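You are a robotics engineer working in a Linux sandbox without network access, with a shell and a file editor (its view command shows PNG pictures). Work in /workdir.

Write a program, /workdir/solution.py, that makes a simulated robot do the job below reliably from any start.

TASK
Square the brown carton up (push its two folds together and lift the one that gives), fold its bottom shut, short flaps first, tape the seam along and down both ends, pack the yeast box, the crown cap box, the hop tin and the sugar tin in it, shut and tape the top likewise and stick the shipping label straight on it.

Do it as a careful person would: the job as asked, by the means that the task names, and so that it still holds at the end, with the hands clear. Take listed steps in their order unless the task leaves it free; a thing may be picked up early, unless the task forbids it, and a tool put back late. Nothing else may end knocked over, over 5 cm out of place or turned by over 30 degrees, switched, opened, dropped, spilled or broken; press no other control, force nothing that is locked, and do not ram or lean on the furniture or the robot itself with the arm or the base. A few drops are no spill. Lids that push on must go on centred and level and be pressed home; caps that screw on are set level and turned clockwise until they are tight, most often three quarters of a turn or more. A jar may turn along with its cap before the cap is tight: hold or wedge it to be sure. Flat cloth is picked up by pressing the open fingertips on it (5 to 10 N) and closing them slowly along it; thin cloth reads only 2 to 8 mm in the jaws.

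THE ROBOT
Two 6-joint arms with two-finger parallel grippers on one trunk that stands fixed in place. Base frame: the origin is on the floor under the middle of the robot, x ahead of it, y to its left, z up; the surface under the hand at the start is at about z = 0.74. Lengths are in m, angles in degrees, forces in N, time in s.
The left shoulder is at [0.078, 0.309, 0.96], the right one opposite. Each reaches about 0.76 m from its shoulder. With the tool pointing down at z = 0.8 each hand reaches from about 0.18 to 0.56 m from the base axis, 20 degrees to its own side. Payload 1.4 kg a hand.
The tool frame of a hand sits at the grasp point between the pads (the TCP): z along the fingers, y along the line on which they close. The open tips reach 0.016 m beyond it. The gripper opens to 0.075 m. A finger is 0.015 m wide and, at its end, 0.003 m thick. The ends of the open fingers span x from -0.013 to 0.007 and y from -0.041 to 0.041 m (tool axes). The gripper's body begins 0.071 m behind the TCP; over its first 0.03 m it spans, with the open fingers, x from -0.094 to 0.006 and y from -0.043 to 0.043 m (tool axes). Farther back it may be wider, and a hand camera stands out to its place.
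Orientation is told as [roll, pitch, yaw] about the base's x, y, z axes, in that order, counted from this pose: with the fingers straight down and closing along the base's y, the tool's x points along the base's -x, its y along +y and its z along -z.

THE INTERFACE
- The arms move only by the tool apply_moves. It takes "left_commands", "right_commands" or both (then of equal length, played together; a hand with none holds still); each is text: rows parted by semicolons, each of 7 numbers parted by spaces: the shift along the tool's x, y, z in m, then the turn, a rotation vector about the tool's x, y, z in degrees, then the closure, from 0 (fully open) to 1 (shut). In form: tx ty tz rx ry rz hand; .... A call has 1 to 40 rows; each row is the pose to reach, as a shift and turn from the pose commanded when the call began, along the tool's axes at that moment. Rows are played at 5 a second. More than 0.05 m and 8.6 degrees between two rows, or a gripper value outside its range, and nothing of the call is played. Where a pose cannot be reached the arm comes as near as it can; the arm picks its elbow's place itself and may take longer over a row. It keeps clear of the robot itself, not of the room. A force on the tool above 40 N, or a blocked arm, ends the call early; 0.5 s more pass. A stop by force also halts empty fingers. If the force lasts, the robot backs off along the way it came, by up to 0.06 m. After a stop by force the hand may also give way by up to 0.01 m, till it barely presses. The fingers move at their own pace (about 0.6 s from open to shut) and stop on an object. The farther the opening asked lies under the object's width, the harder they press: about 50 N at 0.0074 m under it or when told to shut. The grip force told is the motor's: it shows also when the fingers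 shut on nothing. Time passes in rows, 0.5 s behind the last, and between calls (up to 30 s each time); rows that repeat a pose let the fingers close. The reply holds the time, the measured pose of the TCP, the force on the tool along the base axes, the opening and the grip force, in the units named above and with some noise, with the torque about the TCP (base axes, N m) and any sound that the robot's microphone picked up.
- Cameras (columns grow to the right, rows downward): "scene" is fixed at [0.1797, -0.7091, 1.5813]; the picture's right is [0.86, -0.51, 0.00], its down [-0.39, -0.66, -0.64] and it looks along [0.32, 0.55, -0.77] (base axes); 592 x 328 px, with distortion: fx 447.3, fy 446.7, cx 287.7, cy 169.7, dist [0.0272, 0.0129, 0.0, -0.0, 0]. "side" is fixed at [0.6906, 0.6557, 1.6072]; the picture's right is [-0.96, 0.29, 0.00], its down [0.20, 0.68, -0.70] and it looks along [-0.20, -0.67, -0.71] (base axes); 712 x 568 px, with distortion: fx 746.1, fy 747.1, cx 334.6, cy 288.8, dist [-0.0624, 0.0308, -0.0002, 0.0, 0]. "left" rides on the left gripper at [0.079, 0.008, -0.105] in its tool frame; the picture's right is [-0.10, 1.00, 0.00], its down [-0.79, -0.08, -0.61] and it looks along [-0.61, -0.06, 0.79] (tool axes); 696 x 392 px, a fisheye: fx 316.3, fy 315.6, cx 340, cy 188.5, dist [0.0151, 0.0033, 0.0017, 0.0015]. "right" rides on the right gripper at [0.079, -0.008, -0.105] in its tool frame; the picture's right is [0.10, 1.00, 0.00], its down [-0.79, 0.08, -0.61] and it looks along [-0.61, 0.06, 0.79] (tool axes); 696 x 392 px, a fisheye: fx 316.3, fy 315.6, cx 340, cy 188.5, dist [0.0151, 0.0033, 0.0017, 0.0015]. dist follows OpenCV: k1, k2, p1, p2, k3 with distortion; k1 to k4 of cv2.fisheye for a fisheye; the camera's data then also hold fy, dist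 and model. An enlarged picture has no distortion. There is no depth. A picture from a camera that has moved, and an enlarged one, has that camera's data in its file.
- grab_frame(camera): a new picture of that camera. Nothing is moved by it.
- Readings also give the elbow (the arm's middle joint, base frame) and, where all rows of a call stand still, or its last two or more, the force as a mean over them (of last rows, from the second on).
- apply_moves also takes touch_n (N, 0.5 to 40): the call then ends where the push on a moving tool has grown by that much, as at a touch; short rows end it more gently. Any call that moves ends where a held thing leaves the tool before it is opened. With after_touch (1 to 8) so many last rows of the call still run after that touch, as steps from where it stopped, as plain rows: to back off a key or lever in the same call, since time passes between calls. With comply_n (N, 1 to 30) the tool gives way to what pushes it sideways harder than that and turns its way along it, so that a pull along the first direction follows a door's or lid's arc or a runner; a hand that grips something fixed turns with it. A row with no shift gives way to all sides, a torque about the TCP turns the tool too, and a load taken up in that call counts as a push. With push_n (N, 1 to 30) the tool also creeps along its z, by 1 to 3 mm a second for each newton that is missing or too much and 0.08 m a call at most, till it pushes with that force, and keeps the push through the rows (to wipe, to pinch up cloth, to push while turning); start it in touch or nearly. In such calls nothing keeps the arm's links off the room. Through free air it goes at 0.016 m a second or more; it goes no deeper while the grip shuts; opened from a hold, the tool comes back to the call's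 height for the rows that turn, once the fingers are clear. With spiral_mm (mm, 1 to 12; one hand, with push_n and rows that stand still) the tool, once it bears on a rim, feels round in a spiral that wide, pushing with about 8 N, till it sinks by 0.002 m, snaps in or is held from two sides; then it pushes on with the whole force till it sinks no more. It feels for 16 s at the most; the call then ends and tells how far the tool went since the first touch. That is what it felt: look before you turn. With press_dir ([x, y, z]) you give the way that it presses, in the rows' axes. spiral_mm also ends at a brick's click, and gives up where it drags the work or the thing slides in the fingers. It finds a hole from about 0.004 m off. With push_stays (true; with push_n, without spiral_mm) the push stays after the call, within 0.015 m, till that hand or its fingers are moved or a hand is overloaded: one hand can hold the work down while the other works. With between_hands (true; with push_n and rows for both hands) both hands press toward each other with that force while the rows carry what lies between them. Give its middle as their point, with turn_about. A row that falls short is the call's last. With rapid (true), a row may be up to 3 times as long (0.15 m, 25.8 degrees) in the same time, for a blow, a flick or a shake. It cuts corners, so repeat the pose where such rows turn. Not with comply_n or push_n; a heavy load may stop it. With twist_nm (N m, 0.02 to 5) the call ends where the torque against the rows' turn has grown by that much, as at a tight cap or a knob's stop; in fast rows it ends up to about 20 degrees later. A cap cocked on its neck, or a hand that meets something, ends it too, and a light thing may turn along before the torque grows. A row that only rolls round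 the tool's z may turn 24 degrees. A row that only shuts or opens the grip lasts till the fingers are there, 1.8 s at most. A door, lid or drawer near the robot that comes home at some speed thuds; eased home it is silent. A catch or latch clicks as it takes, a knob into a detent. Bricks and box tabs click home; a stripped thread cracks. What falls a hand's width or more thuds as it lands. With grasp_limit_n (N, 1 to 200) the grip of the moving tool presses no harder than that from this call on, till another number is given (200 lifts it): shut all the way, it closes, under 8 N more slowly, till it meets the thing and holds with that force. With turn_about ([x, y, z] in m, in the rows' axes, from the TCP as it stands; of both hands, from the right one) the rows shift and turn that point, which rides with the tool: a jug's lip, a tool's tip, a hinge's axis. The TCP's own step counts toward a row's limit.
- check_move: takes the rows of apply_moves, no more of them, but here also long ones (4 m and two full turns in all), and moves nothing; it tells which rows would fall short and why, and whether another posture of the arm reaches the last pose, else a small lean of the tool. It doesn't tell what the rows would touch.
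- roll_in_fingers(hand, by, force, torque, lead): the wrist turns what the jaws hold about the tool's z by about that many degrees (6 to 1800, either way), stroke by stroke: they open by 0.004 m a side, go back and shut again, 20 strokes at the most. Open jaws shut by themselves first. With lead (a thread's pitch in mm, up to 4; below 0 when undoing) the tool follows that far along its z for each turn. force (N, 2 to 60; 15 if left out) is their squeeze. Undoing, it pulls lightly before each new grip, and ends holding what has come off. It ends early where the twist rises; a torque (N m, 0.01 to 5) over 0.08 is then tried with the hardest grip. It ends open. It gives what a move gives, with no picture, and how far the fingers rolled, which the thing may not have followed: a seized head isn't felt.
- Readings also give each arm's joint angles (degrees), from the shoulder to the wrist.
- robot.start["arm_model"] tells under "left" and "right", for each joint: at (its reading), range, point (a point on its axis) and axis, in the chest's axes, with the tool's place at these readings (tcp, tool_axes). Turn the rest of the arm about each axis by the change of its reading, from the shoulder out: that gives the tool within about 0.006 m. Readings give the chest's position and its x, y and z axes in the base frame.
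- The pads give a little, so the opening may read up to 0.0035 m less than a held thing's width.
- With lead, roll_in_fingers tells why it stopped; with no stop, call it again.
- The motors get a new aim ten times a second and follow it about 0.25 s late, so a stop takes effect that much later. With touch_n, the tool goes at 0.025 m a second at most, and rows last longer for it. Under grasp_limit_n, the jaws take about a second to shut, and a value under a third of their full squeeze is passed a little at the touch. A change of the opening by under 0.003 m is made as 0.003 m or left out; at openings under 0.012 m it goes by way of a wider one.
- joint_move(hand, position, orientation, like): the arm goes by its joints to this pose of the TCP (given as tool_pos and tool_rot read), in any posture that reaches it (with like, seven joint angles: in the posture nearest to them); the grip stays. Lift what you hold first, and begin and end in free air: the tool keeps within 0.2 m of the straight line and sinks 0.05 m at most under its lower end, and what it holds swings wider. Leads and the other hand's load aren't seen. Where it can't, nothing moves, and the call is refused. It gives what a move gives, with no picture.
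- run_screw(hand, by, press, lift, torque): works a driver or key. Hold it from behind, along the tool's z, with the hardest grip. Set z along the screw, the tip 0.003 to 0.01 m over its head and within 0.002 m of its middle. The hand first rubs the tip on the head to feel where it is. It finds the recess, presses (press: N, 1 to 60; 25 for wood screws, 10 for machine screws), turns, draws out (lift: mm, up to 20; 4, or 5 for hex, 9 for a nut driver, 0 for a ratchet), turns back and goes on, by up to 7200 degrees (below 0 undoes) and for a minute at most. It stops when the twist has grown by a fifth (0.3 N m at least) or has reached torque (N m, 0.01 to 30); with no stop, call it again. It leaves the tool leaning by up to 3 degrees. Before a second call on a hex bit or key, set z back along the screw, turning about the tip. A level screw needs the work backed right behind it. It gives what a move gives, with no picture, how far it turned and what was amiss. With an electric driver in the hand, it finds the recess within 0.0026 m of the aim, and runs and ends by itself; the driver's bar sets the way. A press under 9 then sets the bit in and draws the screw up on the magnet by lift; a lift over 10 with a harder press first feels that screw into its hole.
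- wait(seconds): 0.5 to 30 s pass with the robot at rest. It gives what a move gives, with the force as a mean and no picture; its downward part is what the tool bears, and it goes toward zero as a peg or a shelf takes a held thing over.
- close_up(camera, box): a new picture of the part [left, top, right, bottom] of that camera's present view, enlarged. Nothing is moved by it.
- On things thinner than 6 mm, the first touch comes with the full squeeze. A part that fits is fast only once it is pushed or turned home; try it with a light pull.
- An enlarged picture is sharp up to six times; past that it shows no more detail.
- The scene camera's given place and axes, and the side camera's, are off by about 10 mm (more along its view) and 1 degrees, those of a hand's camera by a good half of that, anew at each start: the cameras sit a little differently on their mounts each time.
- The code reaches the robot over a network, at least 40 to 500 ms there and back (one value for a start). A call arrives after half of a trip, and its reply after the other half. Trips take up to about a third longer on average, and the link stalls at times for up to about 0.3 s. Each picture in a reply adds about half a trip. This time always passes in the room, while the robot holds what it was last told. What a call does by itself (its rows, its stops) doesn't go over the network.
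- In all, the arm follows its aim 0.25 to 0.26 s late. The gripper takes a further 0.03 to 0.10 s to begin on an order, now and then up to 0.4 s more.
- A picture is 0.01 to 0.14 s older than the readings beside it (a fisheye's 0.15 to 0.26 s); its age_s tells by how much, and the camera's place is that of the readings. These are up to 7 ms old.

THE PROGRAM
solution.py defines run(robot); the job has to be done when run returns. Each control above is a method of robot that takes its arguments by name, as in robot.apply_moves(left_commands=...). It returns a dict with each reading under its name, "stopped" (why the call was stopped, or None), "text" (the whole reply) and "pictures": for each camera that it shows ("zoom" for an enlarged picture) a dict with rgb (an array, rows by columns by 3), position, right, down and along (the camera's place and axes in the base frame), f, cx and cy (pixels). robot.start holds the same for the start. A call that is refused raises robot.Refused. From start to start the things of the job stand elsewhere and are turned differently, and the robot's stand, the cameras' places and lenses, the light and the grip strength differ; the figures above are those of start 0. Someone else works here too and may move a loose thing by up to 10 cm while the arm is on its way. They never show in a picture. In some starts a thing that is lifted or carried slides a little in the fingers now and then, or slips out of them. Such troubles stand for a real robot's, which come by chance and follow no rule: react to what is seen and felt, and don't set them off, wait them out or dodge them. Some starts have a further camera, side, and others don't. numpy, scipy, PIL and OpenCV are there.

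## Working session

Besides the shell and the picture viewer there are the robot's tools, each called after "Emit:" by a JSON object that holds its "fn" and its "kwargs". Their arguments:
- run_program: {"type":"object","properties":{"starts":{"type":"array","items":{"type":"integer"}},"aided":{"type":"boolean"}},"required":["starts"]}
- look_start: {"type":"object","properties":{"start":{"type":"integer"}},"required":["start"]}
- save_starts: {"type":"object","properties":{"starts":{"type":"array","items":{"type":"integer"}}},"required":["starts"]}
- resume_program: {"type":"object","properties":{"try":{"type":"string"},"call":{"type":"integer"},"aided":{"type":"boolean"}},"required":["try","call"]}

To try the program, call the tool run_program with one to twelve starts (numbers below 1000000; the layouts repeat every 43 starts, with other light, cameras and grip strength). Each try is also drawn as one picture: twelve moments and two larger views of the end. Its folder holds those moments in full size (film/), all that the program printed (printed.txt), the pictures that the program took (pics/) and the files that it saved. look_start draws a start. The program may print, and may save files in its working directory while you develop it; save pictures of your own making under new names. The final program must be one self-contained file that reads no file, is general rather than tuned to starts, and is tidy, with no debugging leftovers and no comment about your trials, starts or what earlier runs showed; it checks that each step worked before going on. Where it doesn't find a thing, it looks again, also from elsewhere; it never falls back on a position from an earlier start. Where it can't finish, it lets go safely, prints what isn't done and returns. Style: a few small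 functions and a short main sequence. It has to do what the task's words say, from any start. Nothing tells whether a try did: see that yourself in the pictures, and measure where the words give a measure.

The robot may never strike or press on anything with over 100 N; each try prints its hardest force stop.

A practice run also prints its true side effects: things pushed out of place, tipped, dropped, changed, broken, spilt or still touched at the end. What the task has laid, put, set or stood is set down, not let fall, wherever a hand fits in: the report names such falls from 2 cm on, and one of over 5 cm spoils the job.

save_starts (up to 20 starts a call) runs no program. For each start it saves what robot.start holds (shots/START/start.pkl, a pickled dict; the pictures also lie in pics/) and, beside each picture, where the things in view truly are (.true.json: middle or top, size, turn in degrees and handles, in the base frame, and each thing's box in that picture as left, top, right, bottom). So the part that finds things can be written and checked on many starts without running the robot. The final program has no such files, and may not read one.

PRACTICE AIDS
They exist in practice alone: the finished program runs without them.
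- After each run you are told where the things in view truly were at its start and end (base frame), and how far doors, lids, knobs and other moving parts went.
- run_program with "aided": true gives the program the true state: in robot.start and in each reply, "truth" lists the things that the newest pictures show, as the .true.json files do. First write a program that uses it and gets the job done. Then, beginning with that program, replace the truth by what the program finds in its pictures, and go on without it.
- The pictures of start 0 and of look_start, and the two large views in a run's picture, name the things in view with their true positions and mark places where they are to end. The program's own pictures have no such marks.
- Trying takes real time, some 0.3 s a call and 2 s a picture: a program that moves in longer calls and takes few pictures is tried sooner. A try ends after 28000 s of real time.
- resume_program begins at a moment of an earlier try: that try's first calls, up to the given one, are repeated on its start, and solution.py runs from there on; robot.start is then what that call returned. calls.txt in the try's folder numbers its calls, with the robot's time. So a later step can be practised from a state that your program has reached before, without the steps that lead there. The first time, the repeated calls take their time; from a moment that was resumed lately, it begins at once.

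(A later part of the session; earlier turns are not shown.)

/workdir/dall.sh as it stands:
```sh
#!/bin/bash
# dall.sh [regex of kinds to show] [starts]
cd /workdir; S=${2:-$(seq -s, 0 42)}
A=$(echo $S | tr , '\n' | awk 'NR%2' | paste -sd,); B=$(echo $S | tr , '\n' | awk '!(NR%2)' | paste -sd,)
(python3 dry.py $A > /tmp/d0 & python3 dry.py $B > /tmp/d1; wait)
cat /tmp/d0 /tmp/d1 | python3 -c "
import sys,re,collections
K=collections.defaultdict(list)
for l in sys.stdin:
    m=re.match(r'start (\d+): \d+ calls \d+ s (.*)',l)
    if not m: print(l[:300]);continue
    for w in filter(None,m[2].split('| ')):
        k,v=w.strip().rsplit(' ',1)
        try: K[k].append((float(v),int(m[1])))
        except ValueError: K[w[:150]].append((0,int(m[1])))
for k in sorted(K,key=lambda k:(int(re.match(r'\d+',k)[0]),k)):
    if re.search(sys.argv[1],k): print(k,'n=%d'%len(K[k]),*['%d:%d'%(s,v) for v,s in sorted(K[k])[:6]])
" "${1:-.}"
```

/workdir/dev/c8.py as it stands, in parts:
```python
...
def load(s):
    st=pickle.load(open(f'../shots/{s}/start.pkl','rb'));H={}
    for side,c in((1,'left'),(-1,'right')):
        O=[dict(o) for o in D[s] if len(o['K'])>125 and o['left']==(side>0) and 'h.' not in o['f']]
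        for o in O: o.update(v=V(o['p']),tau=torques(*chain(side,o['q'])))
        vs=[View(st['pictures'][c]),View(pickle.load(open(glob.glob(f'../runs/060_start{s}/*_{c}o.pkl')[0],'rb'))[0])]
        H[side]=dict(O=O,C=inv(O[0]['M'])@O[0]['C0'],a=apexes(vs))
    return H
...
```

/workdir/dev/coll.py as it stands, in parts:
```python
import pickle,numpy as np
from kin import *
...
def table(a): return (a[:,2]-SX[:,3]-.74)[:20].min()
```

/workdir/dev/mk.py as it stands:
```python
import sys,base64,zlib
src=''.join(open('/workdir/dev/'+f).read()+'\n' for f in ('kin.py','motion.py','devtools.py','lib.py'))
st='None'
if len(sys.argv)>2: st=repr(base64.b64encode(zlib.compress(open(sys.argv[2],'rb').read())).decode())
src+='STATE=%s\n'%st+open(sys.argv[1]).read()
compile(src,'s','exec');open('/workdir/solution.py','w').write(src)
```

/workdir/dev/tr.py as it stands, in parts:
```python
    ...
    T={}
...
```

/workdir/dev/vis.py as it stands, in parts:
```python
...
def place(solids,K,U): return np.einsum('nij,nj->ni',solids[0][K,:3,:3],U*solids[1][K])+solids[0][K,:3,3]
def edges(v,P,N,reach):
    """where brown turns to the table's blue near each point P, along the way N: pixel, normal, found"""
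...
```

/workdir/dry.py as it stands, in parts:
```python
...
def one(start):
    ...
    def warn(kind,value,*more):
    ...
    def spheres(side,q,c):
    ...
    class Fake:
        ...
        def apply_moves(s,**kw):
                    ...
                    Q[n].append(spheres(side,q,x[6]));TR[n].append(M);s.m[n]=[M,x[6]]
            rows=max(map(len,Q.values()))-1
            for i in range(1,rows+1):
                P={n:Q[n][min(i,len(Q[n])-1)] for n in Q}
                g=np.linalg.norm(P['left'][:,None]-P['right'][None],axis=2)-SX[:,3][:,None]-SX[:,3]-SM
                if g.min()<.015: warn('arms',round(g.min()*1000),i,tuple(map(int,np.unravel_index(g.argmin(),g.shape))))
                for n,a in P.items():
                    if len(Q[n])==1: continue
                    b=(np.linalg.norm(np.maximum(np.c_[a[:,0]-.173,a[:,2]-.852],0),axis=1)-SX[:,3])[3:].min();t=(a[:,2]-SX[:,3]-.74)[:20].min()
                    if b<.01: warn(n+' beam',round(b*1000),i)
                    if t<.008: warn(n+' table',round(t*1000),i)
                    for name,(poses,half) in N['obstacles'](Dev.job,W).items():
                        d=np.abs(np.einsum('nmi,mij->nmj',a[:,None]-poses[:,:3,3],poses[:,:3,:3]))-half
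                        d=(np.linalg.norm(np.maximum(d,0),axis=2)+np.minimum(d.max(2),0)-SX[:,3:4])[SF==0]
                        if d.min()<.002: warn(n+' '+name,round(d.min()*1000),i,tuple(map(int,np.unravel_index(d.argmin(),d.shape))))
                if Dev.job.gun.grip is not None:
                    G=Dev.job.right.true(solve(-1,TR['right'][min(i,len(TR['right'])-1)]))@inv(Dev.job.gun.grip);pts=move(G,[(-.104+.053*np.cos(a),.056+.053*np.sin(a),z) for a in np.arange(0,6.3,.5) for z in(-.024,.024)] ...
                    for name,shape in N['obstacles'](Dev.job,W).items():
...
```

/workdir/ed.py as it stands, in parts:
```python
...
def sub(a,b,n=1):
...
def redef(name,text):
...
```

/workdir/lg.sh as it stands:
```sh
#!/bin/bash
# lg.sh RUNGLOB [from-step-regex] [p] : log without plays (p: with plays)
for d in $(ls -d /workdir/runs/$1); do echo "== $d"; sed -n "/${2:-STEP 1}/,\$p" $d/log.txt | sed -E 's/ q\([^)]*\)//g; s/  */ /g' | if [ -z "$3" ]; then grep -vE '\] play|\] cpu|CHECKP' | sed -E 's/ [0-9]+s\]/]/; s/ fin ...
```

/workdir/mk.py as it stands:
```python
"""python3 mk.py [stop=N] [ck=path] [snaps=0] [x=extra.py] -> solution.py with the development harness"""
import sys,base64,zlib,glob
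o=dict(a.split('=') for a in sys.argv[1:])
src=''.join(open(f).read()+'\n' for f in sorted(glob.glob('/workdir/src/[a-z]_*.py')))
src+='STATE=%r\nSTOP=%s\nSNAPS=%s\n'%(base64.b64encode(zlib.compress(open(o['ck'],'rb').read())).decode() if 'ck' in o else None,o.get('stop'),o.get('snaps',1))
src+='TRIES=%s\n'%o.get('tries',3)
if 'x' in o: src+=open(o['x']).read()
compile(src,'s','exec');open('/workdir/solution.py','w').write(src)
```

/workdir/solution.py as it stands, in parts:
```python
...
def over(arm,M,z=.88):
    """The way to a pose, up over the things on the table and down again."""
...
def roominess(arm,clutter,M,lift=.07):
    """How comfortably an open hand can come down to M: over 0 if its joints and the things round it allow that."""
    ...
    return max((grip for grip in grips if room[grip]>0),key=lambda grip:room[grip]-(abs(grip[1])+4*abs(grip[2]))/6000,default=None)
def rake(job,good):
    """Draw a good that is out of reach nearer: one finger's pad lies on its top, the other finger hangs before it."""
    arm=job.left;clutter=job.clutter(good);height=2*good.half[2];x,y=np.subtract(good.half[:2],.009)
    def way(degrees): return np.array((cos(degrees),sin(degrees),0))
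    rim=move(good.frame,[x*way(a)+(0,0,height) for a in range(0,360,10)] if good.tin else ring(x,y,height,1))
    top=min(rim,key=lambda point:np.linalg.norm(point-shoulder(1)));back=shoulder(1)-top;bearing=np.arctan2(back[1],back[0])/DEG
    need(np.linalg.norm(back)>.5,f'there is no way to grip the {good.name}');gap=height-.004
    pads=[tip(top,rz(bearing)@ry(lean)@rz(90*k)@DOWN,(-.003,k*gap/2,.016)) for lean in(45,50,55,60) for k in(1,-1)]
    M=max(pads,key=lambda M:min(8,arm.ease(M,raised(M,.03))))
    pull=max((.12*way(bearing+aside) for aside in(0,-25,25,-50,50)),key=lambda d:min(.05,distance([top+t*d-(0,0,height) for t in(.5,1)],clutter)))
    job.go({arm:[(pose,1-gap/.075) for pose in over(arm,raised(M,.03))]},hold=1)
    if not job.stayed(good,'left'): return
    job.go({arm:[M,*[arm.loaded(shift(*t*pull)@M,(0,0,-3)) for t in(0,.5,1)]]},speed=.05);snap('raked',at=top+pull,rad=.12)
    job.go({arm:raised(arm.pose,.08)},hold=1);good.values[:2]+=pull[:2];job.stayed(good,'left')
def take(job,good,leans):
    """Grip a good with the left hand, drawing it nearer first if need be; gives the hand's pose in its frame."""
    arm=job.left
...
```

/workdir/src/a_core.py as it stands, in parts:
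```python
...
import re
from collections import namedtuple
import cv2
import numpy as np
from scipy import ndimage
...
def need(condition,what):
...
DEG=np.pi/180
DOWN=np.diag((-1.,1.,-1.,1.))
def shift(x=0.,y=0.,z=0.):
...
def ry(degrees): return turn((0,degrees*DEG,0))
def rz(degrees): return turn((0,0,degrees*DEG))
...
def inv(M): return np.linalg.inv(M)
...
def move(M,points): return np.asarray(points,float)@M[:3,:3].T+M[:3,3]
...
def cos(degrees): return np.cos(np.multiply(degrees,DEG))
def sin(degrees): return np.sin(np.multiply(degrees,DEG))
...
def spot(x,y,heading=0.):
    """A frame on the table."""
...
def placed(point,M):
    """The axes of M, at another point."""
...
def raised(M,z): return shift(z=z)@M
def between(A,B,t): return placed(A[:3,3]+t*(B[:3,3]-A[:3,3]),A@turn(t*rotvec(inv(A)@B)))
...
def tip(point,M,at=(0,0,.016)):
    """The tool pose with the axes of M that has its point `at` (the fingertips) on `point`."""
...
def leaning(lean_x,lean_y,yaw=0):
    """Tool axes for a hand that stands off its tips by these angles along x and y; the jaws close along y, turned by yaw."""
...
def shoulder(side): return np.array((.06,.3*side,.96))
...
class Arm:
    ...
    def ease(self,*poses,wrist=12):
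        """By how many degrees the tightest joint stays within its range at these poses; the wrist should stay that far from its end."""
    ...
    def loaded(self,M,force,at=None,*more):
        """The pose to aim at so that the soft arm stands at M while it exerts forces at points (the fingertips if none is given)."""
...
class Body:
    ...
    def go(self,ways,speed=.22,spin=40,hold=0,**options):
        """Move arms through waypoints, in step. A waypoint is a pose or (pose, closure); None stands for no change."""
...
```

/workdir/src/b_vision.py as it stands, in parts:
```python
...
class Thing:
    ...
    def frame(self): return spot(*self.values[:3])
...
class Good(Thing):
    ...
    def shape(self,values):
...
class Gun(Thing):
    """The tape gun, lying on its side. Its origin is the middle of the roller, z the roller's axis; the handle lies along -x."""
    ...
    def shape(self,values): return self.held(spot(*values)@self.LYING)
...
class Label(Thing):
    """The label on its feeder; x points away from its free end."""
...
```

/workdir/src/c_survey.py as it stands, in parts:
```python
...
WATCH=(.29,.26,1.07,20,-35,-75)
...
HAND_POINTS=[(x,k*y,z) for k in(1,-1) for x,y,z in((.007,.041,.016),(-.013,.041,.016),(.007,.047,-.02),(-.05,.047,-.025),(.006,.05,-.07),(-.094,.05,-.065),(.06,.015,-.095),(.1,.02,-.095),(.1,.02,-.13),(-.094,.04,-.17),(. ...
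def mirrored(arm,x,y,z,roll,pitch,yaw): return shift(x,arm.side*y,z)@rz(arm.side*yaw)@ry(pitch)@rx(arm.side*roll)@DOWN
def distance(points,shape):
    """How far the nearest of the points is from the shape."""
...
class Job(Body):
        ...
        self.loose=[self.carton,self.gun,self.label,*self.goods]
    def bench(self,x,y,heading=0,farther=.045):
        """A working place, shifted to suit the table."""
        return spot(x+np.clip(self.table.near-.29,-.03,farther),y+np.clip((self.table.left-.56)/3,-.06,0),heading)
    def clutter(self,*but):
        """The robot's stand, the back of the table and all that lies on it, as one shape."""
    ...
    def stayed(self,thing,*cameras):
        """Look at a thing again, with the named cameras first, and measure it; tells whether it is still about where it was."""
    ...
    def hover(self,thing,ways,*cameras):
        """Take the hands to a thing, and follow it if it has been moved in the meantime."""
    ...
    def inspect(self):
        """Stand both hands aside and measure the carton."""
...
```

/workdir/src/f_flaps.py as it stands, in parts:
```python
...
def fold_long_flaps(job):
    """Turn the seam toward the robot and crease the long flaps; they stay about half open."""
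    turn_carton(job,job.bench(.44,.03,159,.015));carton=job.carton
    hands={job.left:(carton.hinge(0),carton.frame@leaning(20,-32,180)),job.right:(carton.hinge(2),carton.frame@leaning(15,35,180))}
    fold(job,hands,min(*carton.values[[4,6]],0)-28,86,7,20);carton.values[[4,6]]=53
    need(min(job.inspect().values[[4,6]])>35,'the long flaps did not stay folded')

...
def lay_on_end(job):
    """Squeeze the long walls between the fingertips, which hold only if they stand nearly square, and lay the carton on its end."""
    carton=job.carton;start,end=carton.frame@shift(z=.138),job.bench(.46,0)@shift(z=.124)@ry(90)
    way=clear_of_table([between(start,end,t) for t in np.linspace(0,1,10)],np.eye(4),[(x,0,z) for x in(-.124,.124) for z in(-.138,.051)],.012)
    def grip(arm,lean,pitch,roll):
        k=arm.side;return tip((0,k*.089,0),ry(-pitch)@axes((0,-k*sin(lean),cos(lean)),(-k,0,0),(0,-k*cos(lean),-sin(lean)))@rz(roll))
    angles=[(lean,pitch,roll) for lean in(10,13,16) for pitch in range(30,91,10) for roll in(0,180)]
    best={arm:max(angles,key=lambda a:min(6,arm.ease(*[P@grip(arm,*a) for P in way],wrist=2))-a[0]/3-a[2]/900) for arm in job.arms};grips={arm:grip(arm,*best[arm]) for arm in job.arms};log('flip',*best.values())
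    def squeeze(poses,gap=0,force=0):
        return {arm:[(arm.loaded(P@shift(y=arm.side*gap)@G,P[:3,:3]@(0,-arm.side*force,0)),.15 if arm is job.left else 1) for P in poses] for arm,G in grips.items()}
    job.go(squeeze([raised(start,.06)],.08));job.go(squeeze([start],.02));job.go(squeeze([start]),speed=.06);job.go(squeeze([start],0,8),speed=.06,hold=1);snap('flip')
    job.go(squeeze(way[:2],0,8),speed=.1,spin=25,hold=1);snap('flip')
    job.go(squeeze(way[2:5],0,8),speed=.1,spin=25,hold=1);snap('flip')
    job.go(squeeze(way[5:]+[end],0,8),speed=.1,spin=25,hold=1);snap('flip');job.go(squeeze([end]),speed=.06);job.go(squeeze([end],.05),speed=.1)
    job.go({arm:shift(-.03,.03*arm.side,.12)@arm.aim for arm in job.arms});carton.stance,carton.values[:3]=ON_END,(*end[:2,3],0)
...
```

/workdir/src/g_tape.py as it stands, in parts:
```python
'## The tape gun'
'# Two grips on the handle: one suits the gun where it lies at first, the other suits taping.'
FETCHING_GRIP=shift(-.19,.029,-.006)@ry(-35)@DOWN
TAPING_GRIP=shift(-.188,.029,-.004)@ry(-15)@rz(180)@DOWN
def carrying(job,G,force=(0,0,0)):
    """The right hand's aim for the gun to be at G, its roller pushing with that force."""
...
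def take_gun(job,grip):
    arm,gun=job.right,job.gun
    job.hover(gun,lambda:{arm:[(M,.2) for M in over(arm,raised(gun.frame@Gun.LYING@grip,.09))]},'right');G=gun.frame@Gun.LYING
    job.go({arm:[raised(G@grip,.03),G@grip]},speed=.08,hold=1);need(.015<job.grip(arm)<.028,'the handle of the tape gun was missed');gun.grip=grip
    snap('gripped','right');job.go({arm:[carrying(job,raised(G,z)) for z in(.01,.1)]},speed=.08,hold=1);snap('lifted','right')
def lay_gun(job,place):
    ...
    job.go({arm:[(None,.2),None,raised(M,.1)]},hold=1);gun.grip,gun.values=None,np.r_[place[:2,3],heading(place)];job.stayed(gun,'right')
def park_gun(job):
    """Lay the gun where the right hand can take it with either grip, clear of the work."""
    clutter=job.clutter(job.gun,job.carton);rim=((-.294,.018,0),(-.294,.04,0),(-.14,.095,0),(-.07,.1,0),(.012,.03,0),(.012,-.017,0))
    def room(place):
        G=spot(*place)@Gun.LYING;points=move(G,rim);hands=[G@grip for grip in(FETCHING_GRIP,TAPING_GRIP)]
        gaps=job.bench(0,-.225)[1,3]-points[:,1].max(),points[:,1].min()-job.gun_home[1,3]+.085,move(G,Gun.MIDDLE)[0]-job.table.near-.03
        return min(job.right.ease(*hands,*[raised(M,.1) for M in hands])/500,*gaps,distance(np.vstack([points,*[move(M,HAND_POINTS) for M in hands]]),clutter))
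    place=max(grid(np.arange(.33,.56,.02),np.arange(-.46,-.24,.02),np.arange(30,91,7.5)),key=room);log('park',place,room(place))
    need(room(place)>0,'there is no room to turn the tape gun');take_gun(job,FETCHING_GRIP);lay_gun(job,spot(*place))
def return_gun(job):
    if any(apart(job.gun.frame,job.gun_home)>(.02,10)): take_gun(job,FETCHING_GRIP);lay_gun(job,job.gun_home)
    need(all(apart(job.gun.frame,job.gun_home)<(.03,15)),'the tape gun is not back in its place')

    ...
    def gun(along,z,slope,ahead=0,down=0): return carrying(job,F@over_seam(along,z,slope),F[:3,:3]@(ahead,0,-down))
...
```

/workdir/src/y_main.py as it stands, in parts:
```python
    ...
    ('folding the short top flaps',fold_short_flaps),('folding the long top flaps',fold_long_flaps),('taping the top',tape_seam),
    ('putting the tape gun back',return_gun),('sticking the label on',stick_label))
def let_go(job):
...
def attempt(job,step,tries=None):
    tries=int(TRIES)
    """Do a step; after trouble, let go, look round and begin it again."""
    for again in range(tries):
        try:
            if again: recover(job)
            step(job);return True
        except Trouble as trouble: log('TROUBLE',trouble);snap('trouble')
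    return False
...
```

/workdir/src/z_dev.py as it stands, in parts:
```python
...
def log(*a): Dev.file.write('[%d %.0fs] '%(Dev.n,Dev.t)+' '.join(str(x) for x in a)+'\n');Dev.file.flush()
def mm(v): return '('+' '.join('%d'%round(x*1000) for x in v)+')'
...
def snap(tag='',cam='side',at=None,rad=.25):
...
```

```bash
cd /workdir
python3 - <<'E'
from ed import *
redef('rake','''
def rake(job,good):
    """Draw a good that is out of reach nearer: one fingertip lies on its top, as far in as it can, and the other hangs before it."""
    arm=job.left;clutter=job.clutter(good);height=2*good.half[2];top=move(good.frame,(0,0,height));back=shoulder(1)-top;bearing=np.arctan2(back[1],back[0])/DEG
    def way(degrees): return np.array((cos(degrees),sin(degrees),0))
    def pads():
        for off,lean,k in product(np.arange(0,.04,.003),(45,50,55,60),(1,-1)):
            gap=(height-.006)/sin(lean);M=tip(top+off*way(bearing),rz(bearing)@ry(lean)@rz(90*k)@DOWN,(-.003,k*gap/2,.016))
            if arm.ease(M,raised(M,.03))>1 and distance(move(M,[(x,-k*gap/2,.016) for x in(-.01,.005)]),good.shape(good.values))>.005: yield M,gap
    M,gap=next(pads(),(None,0));need(gap and np.linalg.norm(back)>.5,f'there is no way to grip the {good.name}');log('rake',gap,mm(move(inv(good.frame),M[:3,3])),M[:3,2])
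    pull=max((.1*way(bearing+aside) for aside in(0,-25,25,-50,50)),key=lambda d:min(.05,distance([top+t*d-(0,0,height) for t in(.5,1)],clutter)))
    job.go({arm:[(pose,1-gap/.075) for pose in over(arm,raised(M,.03))]},hold=1)
    if not job.stayed(good,'left'): return
    job.go({arm:[M,*[arm.loaded(shift(*t*pull)@M,(0,0,-3)) for t in(0,.5,1)]]},speed=.05);snap('raked',at=top+pull,rad=.12)
    job.go({arm:raised(arm.pose,.08)},hold=1);good.values[:2]+=pull[:2];job.stayed(good,'left')
''')
sub("from collections import namedtuple\n","from collections import namedtuple\nfrom itertools import product\n")
redef('stick_label','''
def pinching(frame,yaw,x,z):
    """The pose of a hand that pinches the label's free end, which it bends up, at that place of the frame."""
    return frame@tip((x,0,z),ry(28)@rz(yaw)@ry(-90)@rz(90)@DOWN)
def lay_label(job,place):
    """Peel the label off by its free end, and let it down on its place, far end first."""
    arm,label=job.right,job.label;clutter=job.clutter(label)
    def comfort(yaw):
        poses=[pinching(label.frame,yaw,x,Label.HEIGHT+z) for x,z in((-.04,0),(-.1,.05))]
        room=min(distance(move(M,HAND_POINTS),clutter) for M in poses)
        return min(10,arm.ease(*poses,pinching(place,yaw,-.04,0),pinching(place,yaw,-.09,.07)),400*room-10)-abs(yaw-5)/8
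    yaw=max(range(-30,41,10),key=comfort);log('label',yaw,comfort(yaw))
    def at_feeder(x,z): return pinching(label.frame,yaw,x,Label.HEIGHT+z)
    def at_carton(x,z): return pinching(place,yaw,x,z)
    job.go({job.left:mirrored(job.left,.33,.42,1.,0,-20,0)});job.hover(label,lambda:{arm:(at_feeder(-.1,.05),.55)},'right')
    job.go({arm:[at_feeder(-.075,.003),at_feeder(-.04,.003)]},speed=.06,hold=1);job.go({arm:(at_feeder(-.0385,.008),.88)},hold=2);snap('pinch',at=label.frame[:3,3]+(0,0,.07),rad=.12);log('gap',job.grip(arm))
    job.go({arm:[at_feeder(-.06,.016),at_feeder(-.1,.06)]},speed=.04)
    job.go({arm:[placed(at_feeder(-.12,.14)[:3,3],between(arm.aim,at_carton(0,0),.3)),at_carton(-.02,.1),at_carton(-.02,.08)]},hold=1);snap('hanging','right')
    job.go({arm:[at_carton(*point) for point in((-.02,.05),(-.03,.035),(-.038,.012),(-.038,-.005))]},speed=.04,hold=2)
    job.go({arm:[at_carton(-.038,.012),(at_carton(-.038,.016),.85)]},speed=.04,hold=3)
    job.go({arm:[at_carton(-.07,.025),at_carton(-.09,.07)]},speed=.04);job.go({arm:[raised(arm.aim,.06),mirrored(arm,*WATCH)]});snap('laid')
def stick_label(job):
    """Lay the label beside the tape, along the seam, and press it down."""
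    arm,carton=job.left,job.inspect();place=carton.frame@shift(0,-.042,carton.height)@rz(180);lay_label(job,place)
    def press(x,z,force=0): return arm.loaded(place@tip((x,0,z),leaning(-8,15,0)),(0,0,-force))
    job.go({arm:(press(.035,.06),1)})
    for x in(.035,0,-.04):
        job.go({arm:[press(x,.02),press(x,0),press(x,0,8)]},speed=.07,hold=2);job.go({arm:[press(x,0),press(x,.02)]},speed=.1)
    job.go({arm:press(-.04,.08)});job.inspect()
''')
sub("FETCHING_GRIP=shift(-.19,.029,-.006)@ry(-35)@DOWN\n","FETCHING_GRIPS=[shift(-.19,.029,-.006)@ry(-pitch)@DOWN for pitch in(35,25,15)]\n")
sub("'# Two grips on the handle: one suits the gun where it lies at first, the other suits taping.'","'# Grips on the handle: the first ones suit the gun where it lies at first, the last one suits taping.'")
sub("def park_gun(job):",'''def fetching_grip(job):
    clutter=job.clutter(job.gun);return max(FETCHING_GRIPS,key=lambda grip:roominess(job.right,clutter,job.gun_home@Gun.LYING@grip))
def park_gun(job):''')
sub("clutter=job.clutter(job.gun,job.carton);rim=","clutter,fetching=job.clutter(job.gun,job.carton),fetching_grip(job);rim=")
sub("for grip in(FETCHING_GRIP,TAPING_GRIP)]","for grip in(fetching,TAPING_GRIP)]")
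sub("take_gun(job,FETCHING_GRIP);lay_gun(job,spot(*place))","take_gun(job,fetching);job.gun_home=job.gun.frame;lay_gun(job,spot(*place))")
sub("take_gun(job,FETCHING_GRIP);lay_gun(job,job.gun_home)","take_gun(job,fetching_grip(job));lay_gun(job,job.gun_home)")
sub("y+np.clip((self.table.left-.56)/3,-.06,0)","y+np.interp(self.table.left,(.38,.51,.56),(-.06,-.017,.008))")
sub("except Trouble as trouble: log","except(Trouble,job.robot.Refused) as trouble: log")
sub('''job.go(squeeze([start],0,8),speed=.06,hold=1);snap('flip')
    job.go(squeeze(way[:2],0,8),speed=.1,spin=25,hold=1);snap('flip')
    job.go(squeeze(way[2:5],0,8),speed=.1,spin=25,hold=1);snap('flip')
    job.go(squeeze(way[5:]+[end],0,8),speed=.1,spin=25,hold=1);snap('flip');''','''job.go(squeeze([start],0,8),speed=.06,hold=1)
    job.go(squeeze(way+[end],0,8),speed=.1,spin=25,hold=1);snap('flip');''')
sub("snap('gripped','right');job.go({arm:[carrying(job,raised(G,z)) for z in(.01,.1)]},speed=.08,hold=1);snap('lifted','right')","snap('gripped','right');job.go({arm:[carrying(job,raised(G,z)) for z in(.01,.1)]},speed=.08,hold=1)")
E
python3 mk.py; ./dall.sh
```

```text
1clear_ left beam n=3 3:-9 7:7 0:9
1clear_ rake hop tin n=1 42:1
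1clear_ rake yeast box n=1 28:1
2square right gun n=1 3:-7
2square right table n=43 0:0 1:0 2:0 4:0 5:0 7:0
3splay_ left carton n=1 28:-1
3splay_ left clamp n=15 28:-16 27:-8 35:-8 5:-6 9:-5 14:-5
4fold_s arms n=26 28:7 0:10 4:10 5:10 9:10 10:10
5fold_l left clamp n=1 28:-3
5fold_l right clamp n=14 13:-8 18:-8 19:-8 25:-8 41:-8 0:-7
6tape_s gun-carton n=35 0:7 21:7 24:7 36:7 39:7 42:7
6tape_s left carton n=43 27:-17 35:-17 3:-16 37:-16 0:-15 1:-15
6tape_s left clamp n=3 28:-4 27:-3 35:-3
6tape_s right beam n=5 13:6 25:6 3:7 8:7 30:7
6tape_s right limit n=3 30:-7 3:-6 13:-6
7turn_o left beam n=34 1:3 2:3 3:3 7:3 8:3 15:3
7turn_o left clamp n=32 1:-8 2:-8 3:-8 6:-8 7:-8 8:-8
7turn_o left limit n=14 0:-60 13:-60 18:-60 19:-60 21:-60 24:-60
7turn_o right clamp n=43 0:-11 21:-11 24:-11 36:-11 39:-11 42:-11
7turn_o right limit n=1 28:0
8splay_ left clamp n=1 28:-8
9pack arms n=43 28:6 0:9 3:9 5:9 6:9 12:9
9pack left beam n=3 18:3 39:9 33:10
9pack left carton n=43 0:0 1:0 2:0 3:0 4:0 5:0
9pack left clamp n=3 28:-10 27:-4 35:-4
12tape_s gun-card n=5 13:5 25:5 3:6 8:6 30:6
12tape_s gun-carton n=43 0:1 21:1 24:1 36:1 39:1 42:1
12tape_s left carton n=43 28:-17 1:-16 2:-16 4:-16 6:-16 7:-16
12tape_s right limit n=2 3:0 30:0
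13return right beam n=5 13:6 25:6 3:7 8:7 30:7
14stick_ right carton n=1 32:-9
14stick_ right clamp n=7 20:-9 7:-6 37:-6 17:-4 23:-4 30:-4
14stick_ right limit n=6 4:0 10:0 11:0 16:0 17:0 40:0
```

```bash
cd /workdir; python3 dry.py 0,3,30,32 v | grep -E '^start|limit|beam|14stick'; python3 dry.py 0 >/dev/null; grep -n -B3 -A12 "flip" /tmp/dry/log.txt | cut -c1-200 | head -60; python3 dry.py 30 >/dev/null; sed -n '/STEP 6/,/STEP 7/p' /tmp/dry/log.txt | grep play | cut -c1-170 | sed -E 's/ e\([^)]*\) [0-9]+deg F\([^)]*\)//g' | head -24
```

```text
start 0: 402 calls 759 s 
   1clear_ left beam 9 #34 1
   7turn_o left limit -60 #202 j6
   7turn_o left beam 4 #214 3
start 3: 404 calls 741 s 
   1clear_ left beam -9 #30 1
   6tape_s right beam 7 #147 6
   6tape_s right limit -6 #186 j4
   7turn_o left beam 3 #215 3
   12tape_s right limit 0 #355 j4
   13return right beam 7 #372 5
start 30: 388 calls 714 s 
   6tape_s right beam 7 #131 6
   6tape_s right limit -7 #170 j4
   7turn_o left beam 3 #199 3
   12tape_s right limit 0 #338 j4
   13return right beam 7 #356 5
   14stick_ right clamp -4 #375 0mm [0.33 0.09 0.98] [ 73  58  35  86 151   2]
start 32: 402 calls 745 s 
   7turn_o left beam 4 #214 3
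   14stick_ right carton -9 #381 4 (15, 10)
170-[196 355s] CHECKPOINT 06_tape_seam 196
171-[196 355s] STEP 7 turn_over
172-[197 361s]   play 27  L (290 260 1070) e(0 0 0) 0deg F(0 0 0) g75.0 q(1 -29 110 67 65 -60) R (290 -260 1070) e(0 0 0) 0deg F(0 0 0) g75.0 q(1 -29 110 67 65 -60)
173:[200 361s] flip (16, 80, 180) (16, 50, 0)
174-[201 370s]   play 33  L (469 144 937) e(0 0 0) 0deg F(0 0 0) g63.8 q(-2 49 90 86 4 116) R (341 -201 941) e(0 0 0) 0deg F(0 0 0) g3.0 q(-16 12 161 -52 20 99)
175-[202 371s]   play 4  L (450 87 879) e(0 0 0) 0deg F(0 0 0) g63.8 q(7 40 128 -42 4 -116) R (362 -145 881) e(0 0 0) 0deg F(0 0 0) g3.0 q(-1 39 158 -86 33 111)
176-[203 372s]   play 2  L (443 69 879) e(0 0 0) 0deg F(0 0 0) g63.8 q(10 41 129 -51 5 -109) R (369 -126 881) e(0 0 0) 0deg F(0 0 0) g3.0 q(3 39 157 -86 37 113)
177-[204 374s]   play 4  L (420 50 881) e(0 0 0) 0deg F(0 0 0) g63.8 q(13 41 131 -59 4 -103) R (369 -118 885) e(0 0 0) 0deg F(0 0 0) g3.0 q(5 39 156 -86 37 113)
178-[205 381s]   play 30  L (422 25 878) e(0 0 0) 0deg F(0 0 0) g63.8 q(18 33 111 -5 17 -39) R (427 -149 867) e(0 0 0) 0deg F(0 0 0) g3.0 q(-3 61 86 85 20 78)
179-[206 382s]   play 2  L (431 44 868) e(0 0 0) 0deg F(0 0 0) g63.8 q(16 34 111 -4 20 -39) R (433 -164 867) e(0 0 0) 0deg F(0 0 0) g3.0 q(-6 61 86 85 20 78)
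180-[207 383s]   play 3  L (431 94 868) e(0 0 0) 0deg F(0 0 0) g63.8 q(9 34 108 19 16 -59) R (433 -214 867) e(0 0 0) 0deg F(0 0 0) g3.0 q(-13 59 87 86 25 76)
181-[208 384s]   play 3  L (401 124 988) e(0 0 0) 0deg F(0 0 0) g63.8 q(4 19 98 57 15 -74) R (402 -243 987) e(0 0 0) 0deg F(0 0 0) g3.0 q(-20 30 102 86 26 87)
182-[209 391s]   play 29  L (290 260 1070) e(0 0 0) 0deg F(0 0 0) g75.0 q(1 -29 110 67 65 -60) R (290 -260 1070) e(0 0 0) 0deg F(0 0 0) g75.0 q(1 -29 110 67 65 -60)
183-[213 396s]   play 16  R (300 -330 970) e(0 0 0) 0deg F(0 0 0) g75.0 q(-8 -20 124 51 87 -7) L (263 -147 925) e(0 0 0) 0deg F(0 0 0) g52.5 q(81 38 80 41 156 69)
184-[214 397s]   play 4  L (308 -147 900) e(0 0 0) 0deg F(0 0 0) g52.5 q(76 39 85 25 153 58)
185-[215 399s]   play 3 {'grasp_limit_n': 200} L (308 -147 900) e(0 0 0) 0deg F(0 0 0) g3.0 q(76 39 85 25 153 58)
[129 214s]   play 12  R (303 -471 853) g60.0 q(-35 9 123 36 81 -39)
[131 216s]   play 7  R (303 -471 763) g60.0 q(-35 23 131 14 81 -39)
[132 218s]   play 3 {'grasp_limit_n': 200} R (303 -471 763) g3.0 q(-35 23 131 14 81 -39)
[133 220s]   play 9  R (315 -476 873) g3.0 q(-35 7 121 37 80 -39)
[134 223s]   play 10  R (317 -448 789) g3.0 q(-31 20 127 32 74 -91)
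[135 225s]   play 5  R (310 -450 763) g3.0 q(-31 24 129 27 75 -91)
[136 226s]   play 6  R (310 -450 863) g60.0 q(-31 10 120 51 75 -91)
[138 229s]   play 8  L (290 260 1070) g75.0 q(1 -29 110 67 65 -60) R (290 -260 1070) g75.0 q(1 -29 110 67 65 -60)
[142 233s]   play 8  L (331 43 997) g71.2 q(47 2 102 44 104 22)
[143 237s]   play 18  L (285 86 882) g41.2 q(47 8 118 40 102 22)
[146 244s]   play 27  R (311 -448 855) g60.0 q(-47 17 119 49 76 73)
[148 246s]   play 7  R (311 -448 765) g60.0 q(-47 31 125 29 76 72)
[149 248s]   play 3 {'grasp_limit_n': 200} R (311 -448 765) g3.0 q(-47 31 125 29 76 72)
[150 250s]   play 9  R (316 -442 875) g3.0 q(-47 15 117 52 73 73)
[151 259s]   play 40  R (579 -113 1171) g3.0 q(6 30 53 29 30 -31)
[152 260s]   play 4  R (575 -43 1112) g3.0 q(15 27 73 6 38 -24)
[153 262s]   play 5  R (543 -30 1111) g3.0 q(17 21 83 1 41 -22)
[154 265s]   play 9  R (502 -10 1077) g3.0 q(18 25 80 14 31 -14)
[155 266s]   play 6  R (500 -10 1125) g3.0 q(18 25 68 24 31 -14)
[156 270s]   play 14  R (503 -15 1157) g3.0 q(21 12 86 5 46 -25)
[157 273s]   play 11  R (454 -4 1122) g3.0 q(26 10 86 20 50 -21)
[158 274s]   play 3  L (275 96 902) g41.2 q(47 4 118 44 102 22)
[159 276s]   play 4  L (385 122 974) g3.0 q(21 24 77 71 72 0)
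[160 278s]   play 9  L (429 97 897) g3.0 q(23 44 63 71 76 1)
```

```bash
cd /workdir; python3 - <<'E'
from ed import *
sub('''    def bench(self,x,y,heading=0,farther=.045):
        """A working place, shifted to suit the table."""
        return spot(x+np.clip(self.table.near-.29,-.03,farther),y+np.interp(self.table.left,(.38,.51,.56),(-.06,-.017,.008)),heading)
''','''    def bench(self,x,y,heading=0):
        """A working place, shifted to suit the table's near and left edges."""
        return spot(x+np.clip(self.table.near-.29,-.03,.045),y+np.interp(self.table.left,(.38,.51,.56),(-.06,-.017,.008)),heading)
    def middle(self,x,y,heading=0):
        """A working place for which the arms have little reach to spare."""
        return spot(x+np.clip(self.table.near-.29,-.025,.01),y,heading)
''')
sub("job.bench(.44,.03,159,.015)","job.middle(.43,.03,165)")
sub("job.bench(.46,0)@shift(z=.124)","job.middle(.46,0)@shift(z=.124)")
sub("b=(np.linalg.norm(np.maximum(np.c_[a[:,0]-.173,a[:,2]-.852],0),axis=1)-SX[:,3])[3:].min();","bb=(np.linalg.norm(np.maximum(np.c_[a[:,0]-.173,a[:,2]-.852],0),axis=1)-SX[:,3])[3:];b=bb.min();")
sub("warn(n+' beam',round(b*1000),i)","warn(n+' beam',round(b*1000),i,int(bb.argmin())+3,a[bb.argmin()+3].round(3))")
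E
python3 mk.py; python3 dry.py 0,3,28,32,13 v | grep -E '^start|limit|beam|14stick|7turn|tape_'; grep grip /tmp/dry/log.txt | head; python3 - <<'E'
import pickle,numpy as np
np.set_printoptions(precision=3,suppress=True)
LI,SX,SF,SM,BEAM=pickle.load(open('/workdir/dev/spheres.pkl','rb'))
for i,(l,x,f) in enumerate(zip(LI,SX,SF)): print(i,l,x,f,end=' | ')
print(BEAM)
E
```

```text
start 0: 402 calls 756 s 
   1clear_ left beam 9 #34 1 29 [0.196 0.253 0.828]
   6tape_s left carton -17 #159 15 (14, 7)
   6tape_s gun-carton 10 #170 7
   7turn_o left crown cap box -1 #207 1 (14, 0)
   7turn_o left clamp -8 #208 0mm [0.41 0.18 0.99] [ -9  32 103  86  18  97]
   7turn_o right clamp -7 #208 0mm [ 0.41 -0.18  0.99] [ -6  34  83  86  15 -64]
   7turn_o left beam 4 #214 3 18 [ 0.18  -0.09   0.866]
   7turn_o left carton -14 #217 2 (17, 3)
   12tape_s left carton -13 #326 15 (14, 7)
   12tape_s gun-carton 3 #337 7
start 3: 404 calls 743 s 
   1clear_ left beam -9 #30 1 26 [0.179 0.281 0.845]
   6tape_s right beam 7 #147 6 18 [ 0.192 -0.431  0.847]
   6tape_s left carton -17 #159 15 (14, 7)
   6tape_s gun-carton 10 #170 7
   6tape_s right limit -3 #186 j4
   7turn_o left clamp -8 #209 0mm [0.41 0.18 0.99] [ -9  32 103  86  18  97]
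   7turn_o right clamp -7 #209 0mm [ 0.41 -0.18  0.99] [ -6  34  83  86  15 -64]
   7turn_o left beam 4 #215 3 18 [ 0.18  -0.089  0.866]
   12tape_s left carton -13 #327 15 (14, 7)
   12tape_s gun-card 6 #336 5
   12tape_s gun-carton 3 #338 7
   13return right beam 7 #372 5 18 [ 0.192 -0.431  0.847]
start 28: 421 calls 784 s 
   6tape_s left carton -13 #177 15 (14, 7)
   6tape_s right limit -2 #185 j4
   7turn_o left clamp -7 #226 0mm [0.44 0.18 0.99] [-9 38 92 86 17 92]
   7turn_o right clamp -6 #226 0mm [ 0.44 -0.18  0.99] [ -6  38  75  86  12 -71]
   7turn_o left limit 0 #227 j4
   7turn_o left carton -14 #235 2 (17, 3)
   12tape_s left carton -15 #344 16 (14, 7)
   12tape_s gun-carton 5 #355 7
start 32: 404 calls 745 s 
   6tape_s left carton -17 #159 15 (14, 7)
   6tape_s right limit -6 #186 j4
   6tape_s gun-carton 10 #170 7
   7turn_o left clamp -8 #209 0mm [0.41 0.18 0.99] [ -9  32 103  86  18  97]
   7turn_o right clamp -7 #209 0mm [ 0.41 -0.18  0.99] [ -6  34  83  86  15 -64]
   7turn_o left beam 4 #215 3 18 [ 0.18  -0.089  0.866]
   7turn_o left carton -14 #218 2 (16, 8)
   12tape_s left carton -13 #327 15 (14, 7)
   12tape_s gun-carton 3 #338 7
start 13: 404 calls 742 s 
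   6tape_s right beam 6 #147 6 18 [ 0.191 -0.582  0.849]
   6tape_s left carton -17 #159 15 (14, 7)
   6tape_s gun-carton 10 #170 7
   6tape_s right limit -2 #186 j4
   7turn_o left clamp -8 #209 0mm [0.41 0.18 0.99] [ -9  32 103  86  18  97]
   7turn_o right clamp -7 #209 0mm [ 0.41 -0.18  0.99] [ -6  34  83  86  15 -64]
   7turn_o left beam 4 #215 3 18 [ 0.18  -0.089  0.866]
   7turn_o left carton -14 #218 2 (17, 3)
   12tape_s left carton -13 #327 15 (14, 7)
   12tape_s gun-card 6 #336 5
   12tape_s gun-carton 3 #338 7
   13return right beam 6 #372 5 18 [ 0.191 -0.583  0.849]
[27 26s] grip yeast box (0, 0, 0)
[35 39s] grip hop tin (0, 0, 0)
[43 51s] grip sugar tin (90, 30, 0)
[237 416s] grip yeast box (0, 0, 0)
[250 441s] grip crown cap box (0, 0, 0)
[263 467s] grip hop tin (0, 0, 0)
[276 491s] grip sugar tin (15, 0, 0)
0 0 [0.1  0.   0.   0.04] 0.0 | 1 0 [ 0.179  0.005 -0.001  0.045] 0.0 | 2 0 [ 0.264  0.    -0.     0.04 ] 0.0 | 3 1 [0.02 0.   0.04 0.04] 0.0 | 4 1 [ 0.07  -0.     0.04   0.035] 0.0 | 5 1 [0.117 0.015 0.031 0.05 ] 0.0 | 6 1 [0.17  0.    0.02  0.035] 0.0 | 7 1 [ 0.204 -0.011  0.008  0.047] 0.0 | 8 1 [ 0.25  -0.001 -0.002  0.063] 0.0 | 9 2 [-0.001 -0.002  0.002  0.053] 0.0 | 10 2 [ 0.029 -0.    -0.027  0.032] 0.0 | 11 3 [ 0.008  0.017 -0.03   0.027] 0.0 | 12 4 [-0.06  -0.005 -0.137  0.031] 0.0 | 13 4 [-0.048  0.001 -0.106  0.018] 0.0 | 14 4 [-0.088 -0.036 -0.067  0.015] 0.0 | 15 4 [-0.089  0.034 -0.072  0.017] 0.0 | 16 4 [-0.006 -0.038 -0.069  0.012] 0.0 | 17 4 [-0.019  0.033 -0.081  0.014] 0.0 | 18 4 [ 0.087  0.001 -0.109  0.012] 0.0 | 19 4 [ 0.033 -0.001 -0.109  0.004] 0.0 | 20 4 [-0.017  0.008  0.01   0.01 ] 1.0 | 21 4 [-0.004  0.002 -0.021  0.011] 1.0 | 22 4 [-0.004  0.011 -0.047  0.014] 1.0 | 23 4 [-0.05   0.032 -0.043  0.013] 1.0 | 24 4 [-0.072  0.016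 -0.059  0.011] 1.0 | 25 4 [0.004 0.001 0.016 0.01 ] -1.0 | 26 4 [-0.011 -0.017 -0.014  0.015] -1.0 | 27 4 [ 0.    -0.018 -0.042  0.01 ] -1.0 | 28 4 [-0.044 -0.015 -0.056  0.009] -1.0 | 29 4 [-0.081 -0.014 -0.062  0.015] -1.0 | [ 0.173  0.852 -0.46 ]
```

```bash
cd /workdir; python3 - <<'E'
from ed import *
sub("job.go(squeeze([end],.05),speed=.1)","job.go(squeeze([end],.025),speed=.1)")
E
grep CHECKPOINT runs/067_start12/log.txt; python3 mk.py ck=runs/067_start12/ck_13_return_gun.pkl tries=1
```

```text
[374 700s] CHECKPOINT 11_fold_long_flaps 374
[422 802s] CHECKPOINT 12_tape_seam 422
[435 825s] CHECKPOINT 13_return_gun 435
```

Emit:
{"fn": "resume_program", "kwargs": {"try": "067_start12", "call": 435, "aided": true}}

```text
start 12: the program ran to its end; ended at 881 s after 33 calls; force stops 0; side effects: none; picture: runs/068_start12/film.png
truly, at the start (base frame, m): brown carton middle [0.48, 0.075, 0.742], turned -90.0 degrees; yeast box middle [0.378, 0.305, 0.755], turned -171.0 degrees; brown carton inside top [0.435, 0.075, 0.828], turned -90.0 degrees; crown cap box middle [0.385, 0.469, 0.76], turned -155.0 degrees; hop tin middle [0.682, 0.282, 0.76], turned -85.0 degrees; sugar tin middle [0.568, 0.294, 0.759], turned 86.0 degrees; shipping label middle [0.665, -0.28, 0.815], turned -90.0 degrees; brown carton back bottom flap middle [0.386, -0.095, 0.752], turned to 0.0 degrees (shut 90.0, open 0.0); brown carton right bottom flap middle [0.39, -0.13, 0.745], turned to -0.0 degrees (shut 90.0, open 0.0); brown carton front bottom flap middle [0.386, 0.075, 0.742], turned to 0.0 degrees (shut 90.0, open 0.0); brown carton left bottom flap middle [0.39, 0.11, 0.749], turned to 0.0 degrees (shut 90.0, open 0.0); brown carton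 back wall middle [0.48, -0.095, 0.752], turned to 178.0 degrees (shut 90.0, open 0.0); brown carton left wall middle [0.48, 0.11, 0.749], turned to 2.0 degrees (shut 90.0, open 0.0); brown carton right wall middle [0.48, -0.13, 0.745], turned to 2.0 degrees (shut 90.0, open 0.0); brown carton back top flap middle [0.574, -0.095, 0.752], turned to 0.0 degrees (shut 90.0, open 0.0); brown carton left top flap middle [0.57, 0.11, 0.749], turned to 0.0 degrees (shut 90.0, open 0.0)
truly, at the end (base frame, m): brown carton middle [0.467, 0.101, 0.792], turned -22.0 degrees; yeast box middle [0.425, -0.013, 0.762], turned 158.0 degrees; crown cap box middle [0.453, 0.047, 0.765], turned 158.0 degrees; hop tin middle [0.426, -0.011, 0.797], turned -167.0 degrees; sugar tin middle [0.45, 0.047, 0.804], turned -41.0 degrees; shipping label middle [0.457, 0.059, 0.845], turned -113.0 degrees; brown carton left top flap middle [0.365, 0.051, 0.835], turned to 95.2 degrees (shut 90.0, open 0.0); brown carton left wall middle [0.324, 0.066, 0.792], turned to 87.7 degrees (shut 90.0, open 0.0); brown carton front top flap middle [0.451, 0.061, 0.843], turned to 90.4 degrees (shut 90.0, open 0.0); brown carton back top flap middle [0.424, -0.022, 0.843], turned to 90.2 degrees (shut 90.0, open 0.0); brown carton back wall middle [0.408, -0.062, 0.792], turned to 92.3 degrees (shut 90.0, open 0.0); red tape gun middle [0.5, -0.401, 0.769], turned 5.0 degrees; brown carton right top flap middle [0.51, -0.011, 0.835], turned to 95.4 degrees (shut 90.0, open 0.0); brown carton front bottom flap middle [0.451, 0.061, 0.742], turned to 90.0 degrees (shut 90.0, open 0.0); brown carton right wall middle [0.55, -0.026, 0.792], turned to 87.7 degrees (shut 90.0, open 0.0)
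truly, parts that move: brown carton back bottom flap turns from 90 (shut) to 0 (open) degrees: 0 at the start, 0 to 90 on the way, 90 at the end; brown carton right bottom flap turns from 90 (shut) to 0 (open) degrees: -0 at the start, -0 to 89.8 on the way, 89.7 at the end; brown carton front bottom flap turns from 90 (shut) to 0 (open) degrees: 0 at the start, 0 to 90.1 on the way, 90 at the end; brown carton left bottom flap turns from 90 (shut) to 0 (open) degrees: 0 at the start, 0 to 89.8 on the way, 89.7 at the end; brown carton back wall turns from 90 (shut) to 0 (open) degrees: 178 at the start, 92.2 to 178 on the way, 92.3 at the end; brown carton left wall turns from 90 (shut) to 0 (open) degrees: 2 at the start, 2 to 87.8 on the way, 87.7 at the end; brown carton right wall turns from 90 (shut) to 0 (open) degrees: 2 at the start, 2 to 87.8 on the way, 87.7 at the end; brown carton back top flap turns from 90 (shut) to 0 (open) degrees: 0 at the start, -16.9 to 90.4 on the way, 90.2 at the end
```

```bash
cd /workdir; ./lg.sh '068_*' 'STEP 14' p | tail -40 | cut -c1-170; cd runs/068_start12; python3 ../../mont.py 3 520 s*.jpg $(ls v*_left.png | tail -1) $(ls v*_right.png | tail -1)
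```

```text
== /workdir/runs/068_start12
[435 0s] STEP 14 stick_label
[436 828s] play 9 L (288 260 1068) e(-2 1 -2) 0deg F(1 0 0) g74.7 R (288 -262 1068) e(-2 -2 -2) 0deg F(0 0 -2) g74.7
[439 828s] find carton [0.84] 0.84 (439 20) (157 86 103 103 101 101) moved (-2 2) ERR (-1 3) -1 btf90 bw92 ftf90 lbf90 ltf95 lw88 rtf95 rw88
[439 828s] label 10 4.786802832826938
[440 832s] play 9 L (329 419 997) e(-1 -1 -3) 1deg F(-2 -1 -1) g74.7
[441 834s] play 9 R (549 -284 874) e(-3 0 2) 0deg F(-1 0 2) g33.9
[442 834s] find label [0.88] 0.88 (664 -282) (0) moved (-2 0) ERR (-2 1) 0 
[443 837s] play 9 R (609 -285 827) e(-1 0 2) 1deg F(-2 0 1) g33.9
[444 838s] play 3 R (609 -285 827) e(-2 0 -4) 0deg F(-1 0 -2) g9.9
[445 838s] snap s445_stick_label_pinch bbf90 btf90 bw92 ftf90 rbf90 rtf95 rw88
[446 840s] play 3 {'grasp_limit_n': 200} R (611 -286 832) e(0 0 2) 1deg F(-1 0 0) g0.3
[446 840s] gap 0.0003
[447 843s] play 11 R (550 -285 882) e(0 0 0) 0deg F(4 -1 -1) g0.3
[448 846s] play 13 R (424 67 937) e(1 -2 3) 0deg F(-2 -6 1) g0.3
[449 846s] snap s449_stick_label_hanging btf90 bw92 ftf90 ltf95 lw88 rbf90 rtf95 rw88
[450 851s] play 16 R (408 76 861) e(2 0 13) 1deg F(-1 0 4) g0.3
[451 853s] play 7 R (407 74 866) e(0 -2 -3) 1deg F(1 2 -2) g11.1
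[452 856s] play 12 R (358 94 917) e(-1 -2 -7) 1deg F(0 -2 -1) g11.1
[453 859s] play 11 R (289 -262 1069) e(-1 -2 -1) 0deg F(-2 2 -4) g11.1
[454 859s] snap s454_stick_label_laid btf90 bw92 ftf90 ltf95 lw88 rtf95 rw88
[455 862s] play 10 L (484 51 916) e(-3 2 -6) 1deg F(-5 3 -1) g0.0
[456 865s] play 10 L (485 51 860) e(5 -8 31) 4deg F(2 -1 9) g0.0
[457 866s] play 3 L (487 50 879) e(0 0 -2) 0deg F(-4 2 -1) g0.0
[458 869s] play 10 L (454 66 859) e(7 -8 27) 4deg F(-2 1 8) g0.0
[459 870s] play 3 L (455 64 876) e(0 1 -5) 1deg F(-7 3 -2) g0.0
[460 873s] play 9 L (419 80 859) e(8 -8 23) 4deg F(1 0 10) g0.0
[461 874s] play 3 L (417 79 876) e(-2 0 -5) 0deg F(5 -2 -2) g0.0
[462 875s] play 2 L (417 78 936) e(-1 0 -5) 0deg F(1 0 -3) g0.0
[463 878s] play 9 L (292 260 1072) e(2 0 1) 1deg F(1 0 -1) g75.0 R (290 -261 1070) e(-1 -1 0) 0deg F(0 0 1) g74.7
[466 878s] find carton [0.75] 0.75 (438 21) (157 86 110 103 103 100) moved (-1 1) ERR (-1 4) -1 btf90 bw92 fbf90 ftf90 ltf95 lw88 rtf95 rw88
[466 878s] cpu 1
[467 880s] CHECKPOINT 14_stick_label 467
[468 880s] snap s468_stick_label_end btf90 bw92 fbf90 ftf90 ltf95 lw88 rtf95 rw88
[468 880s] DONE
```

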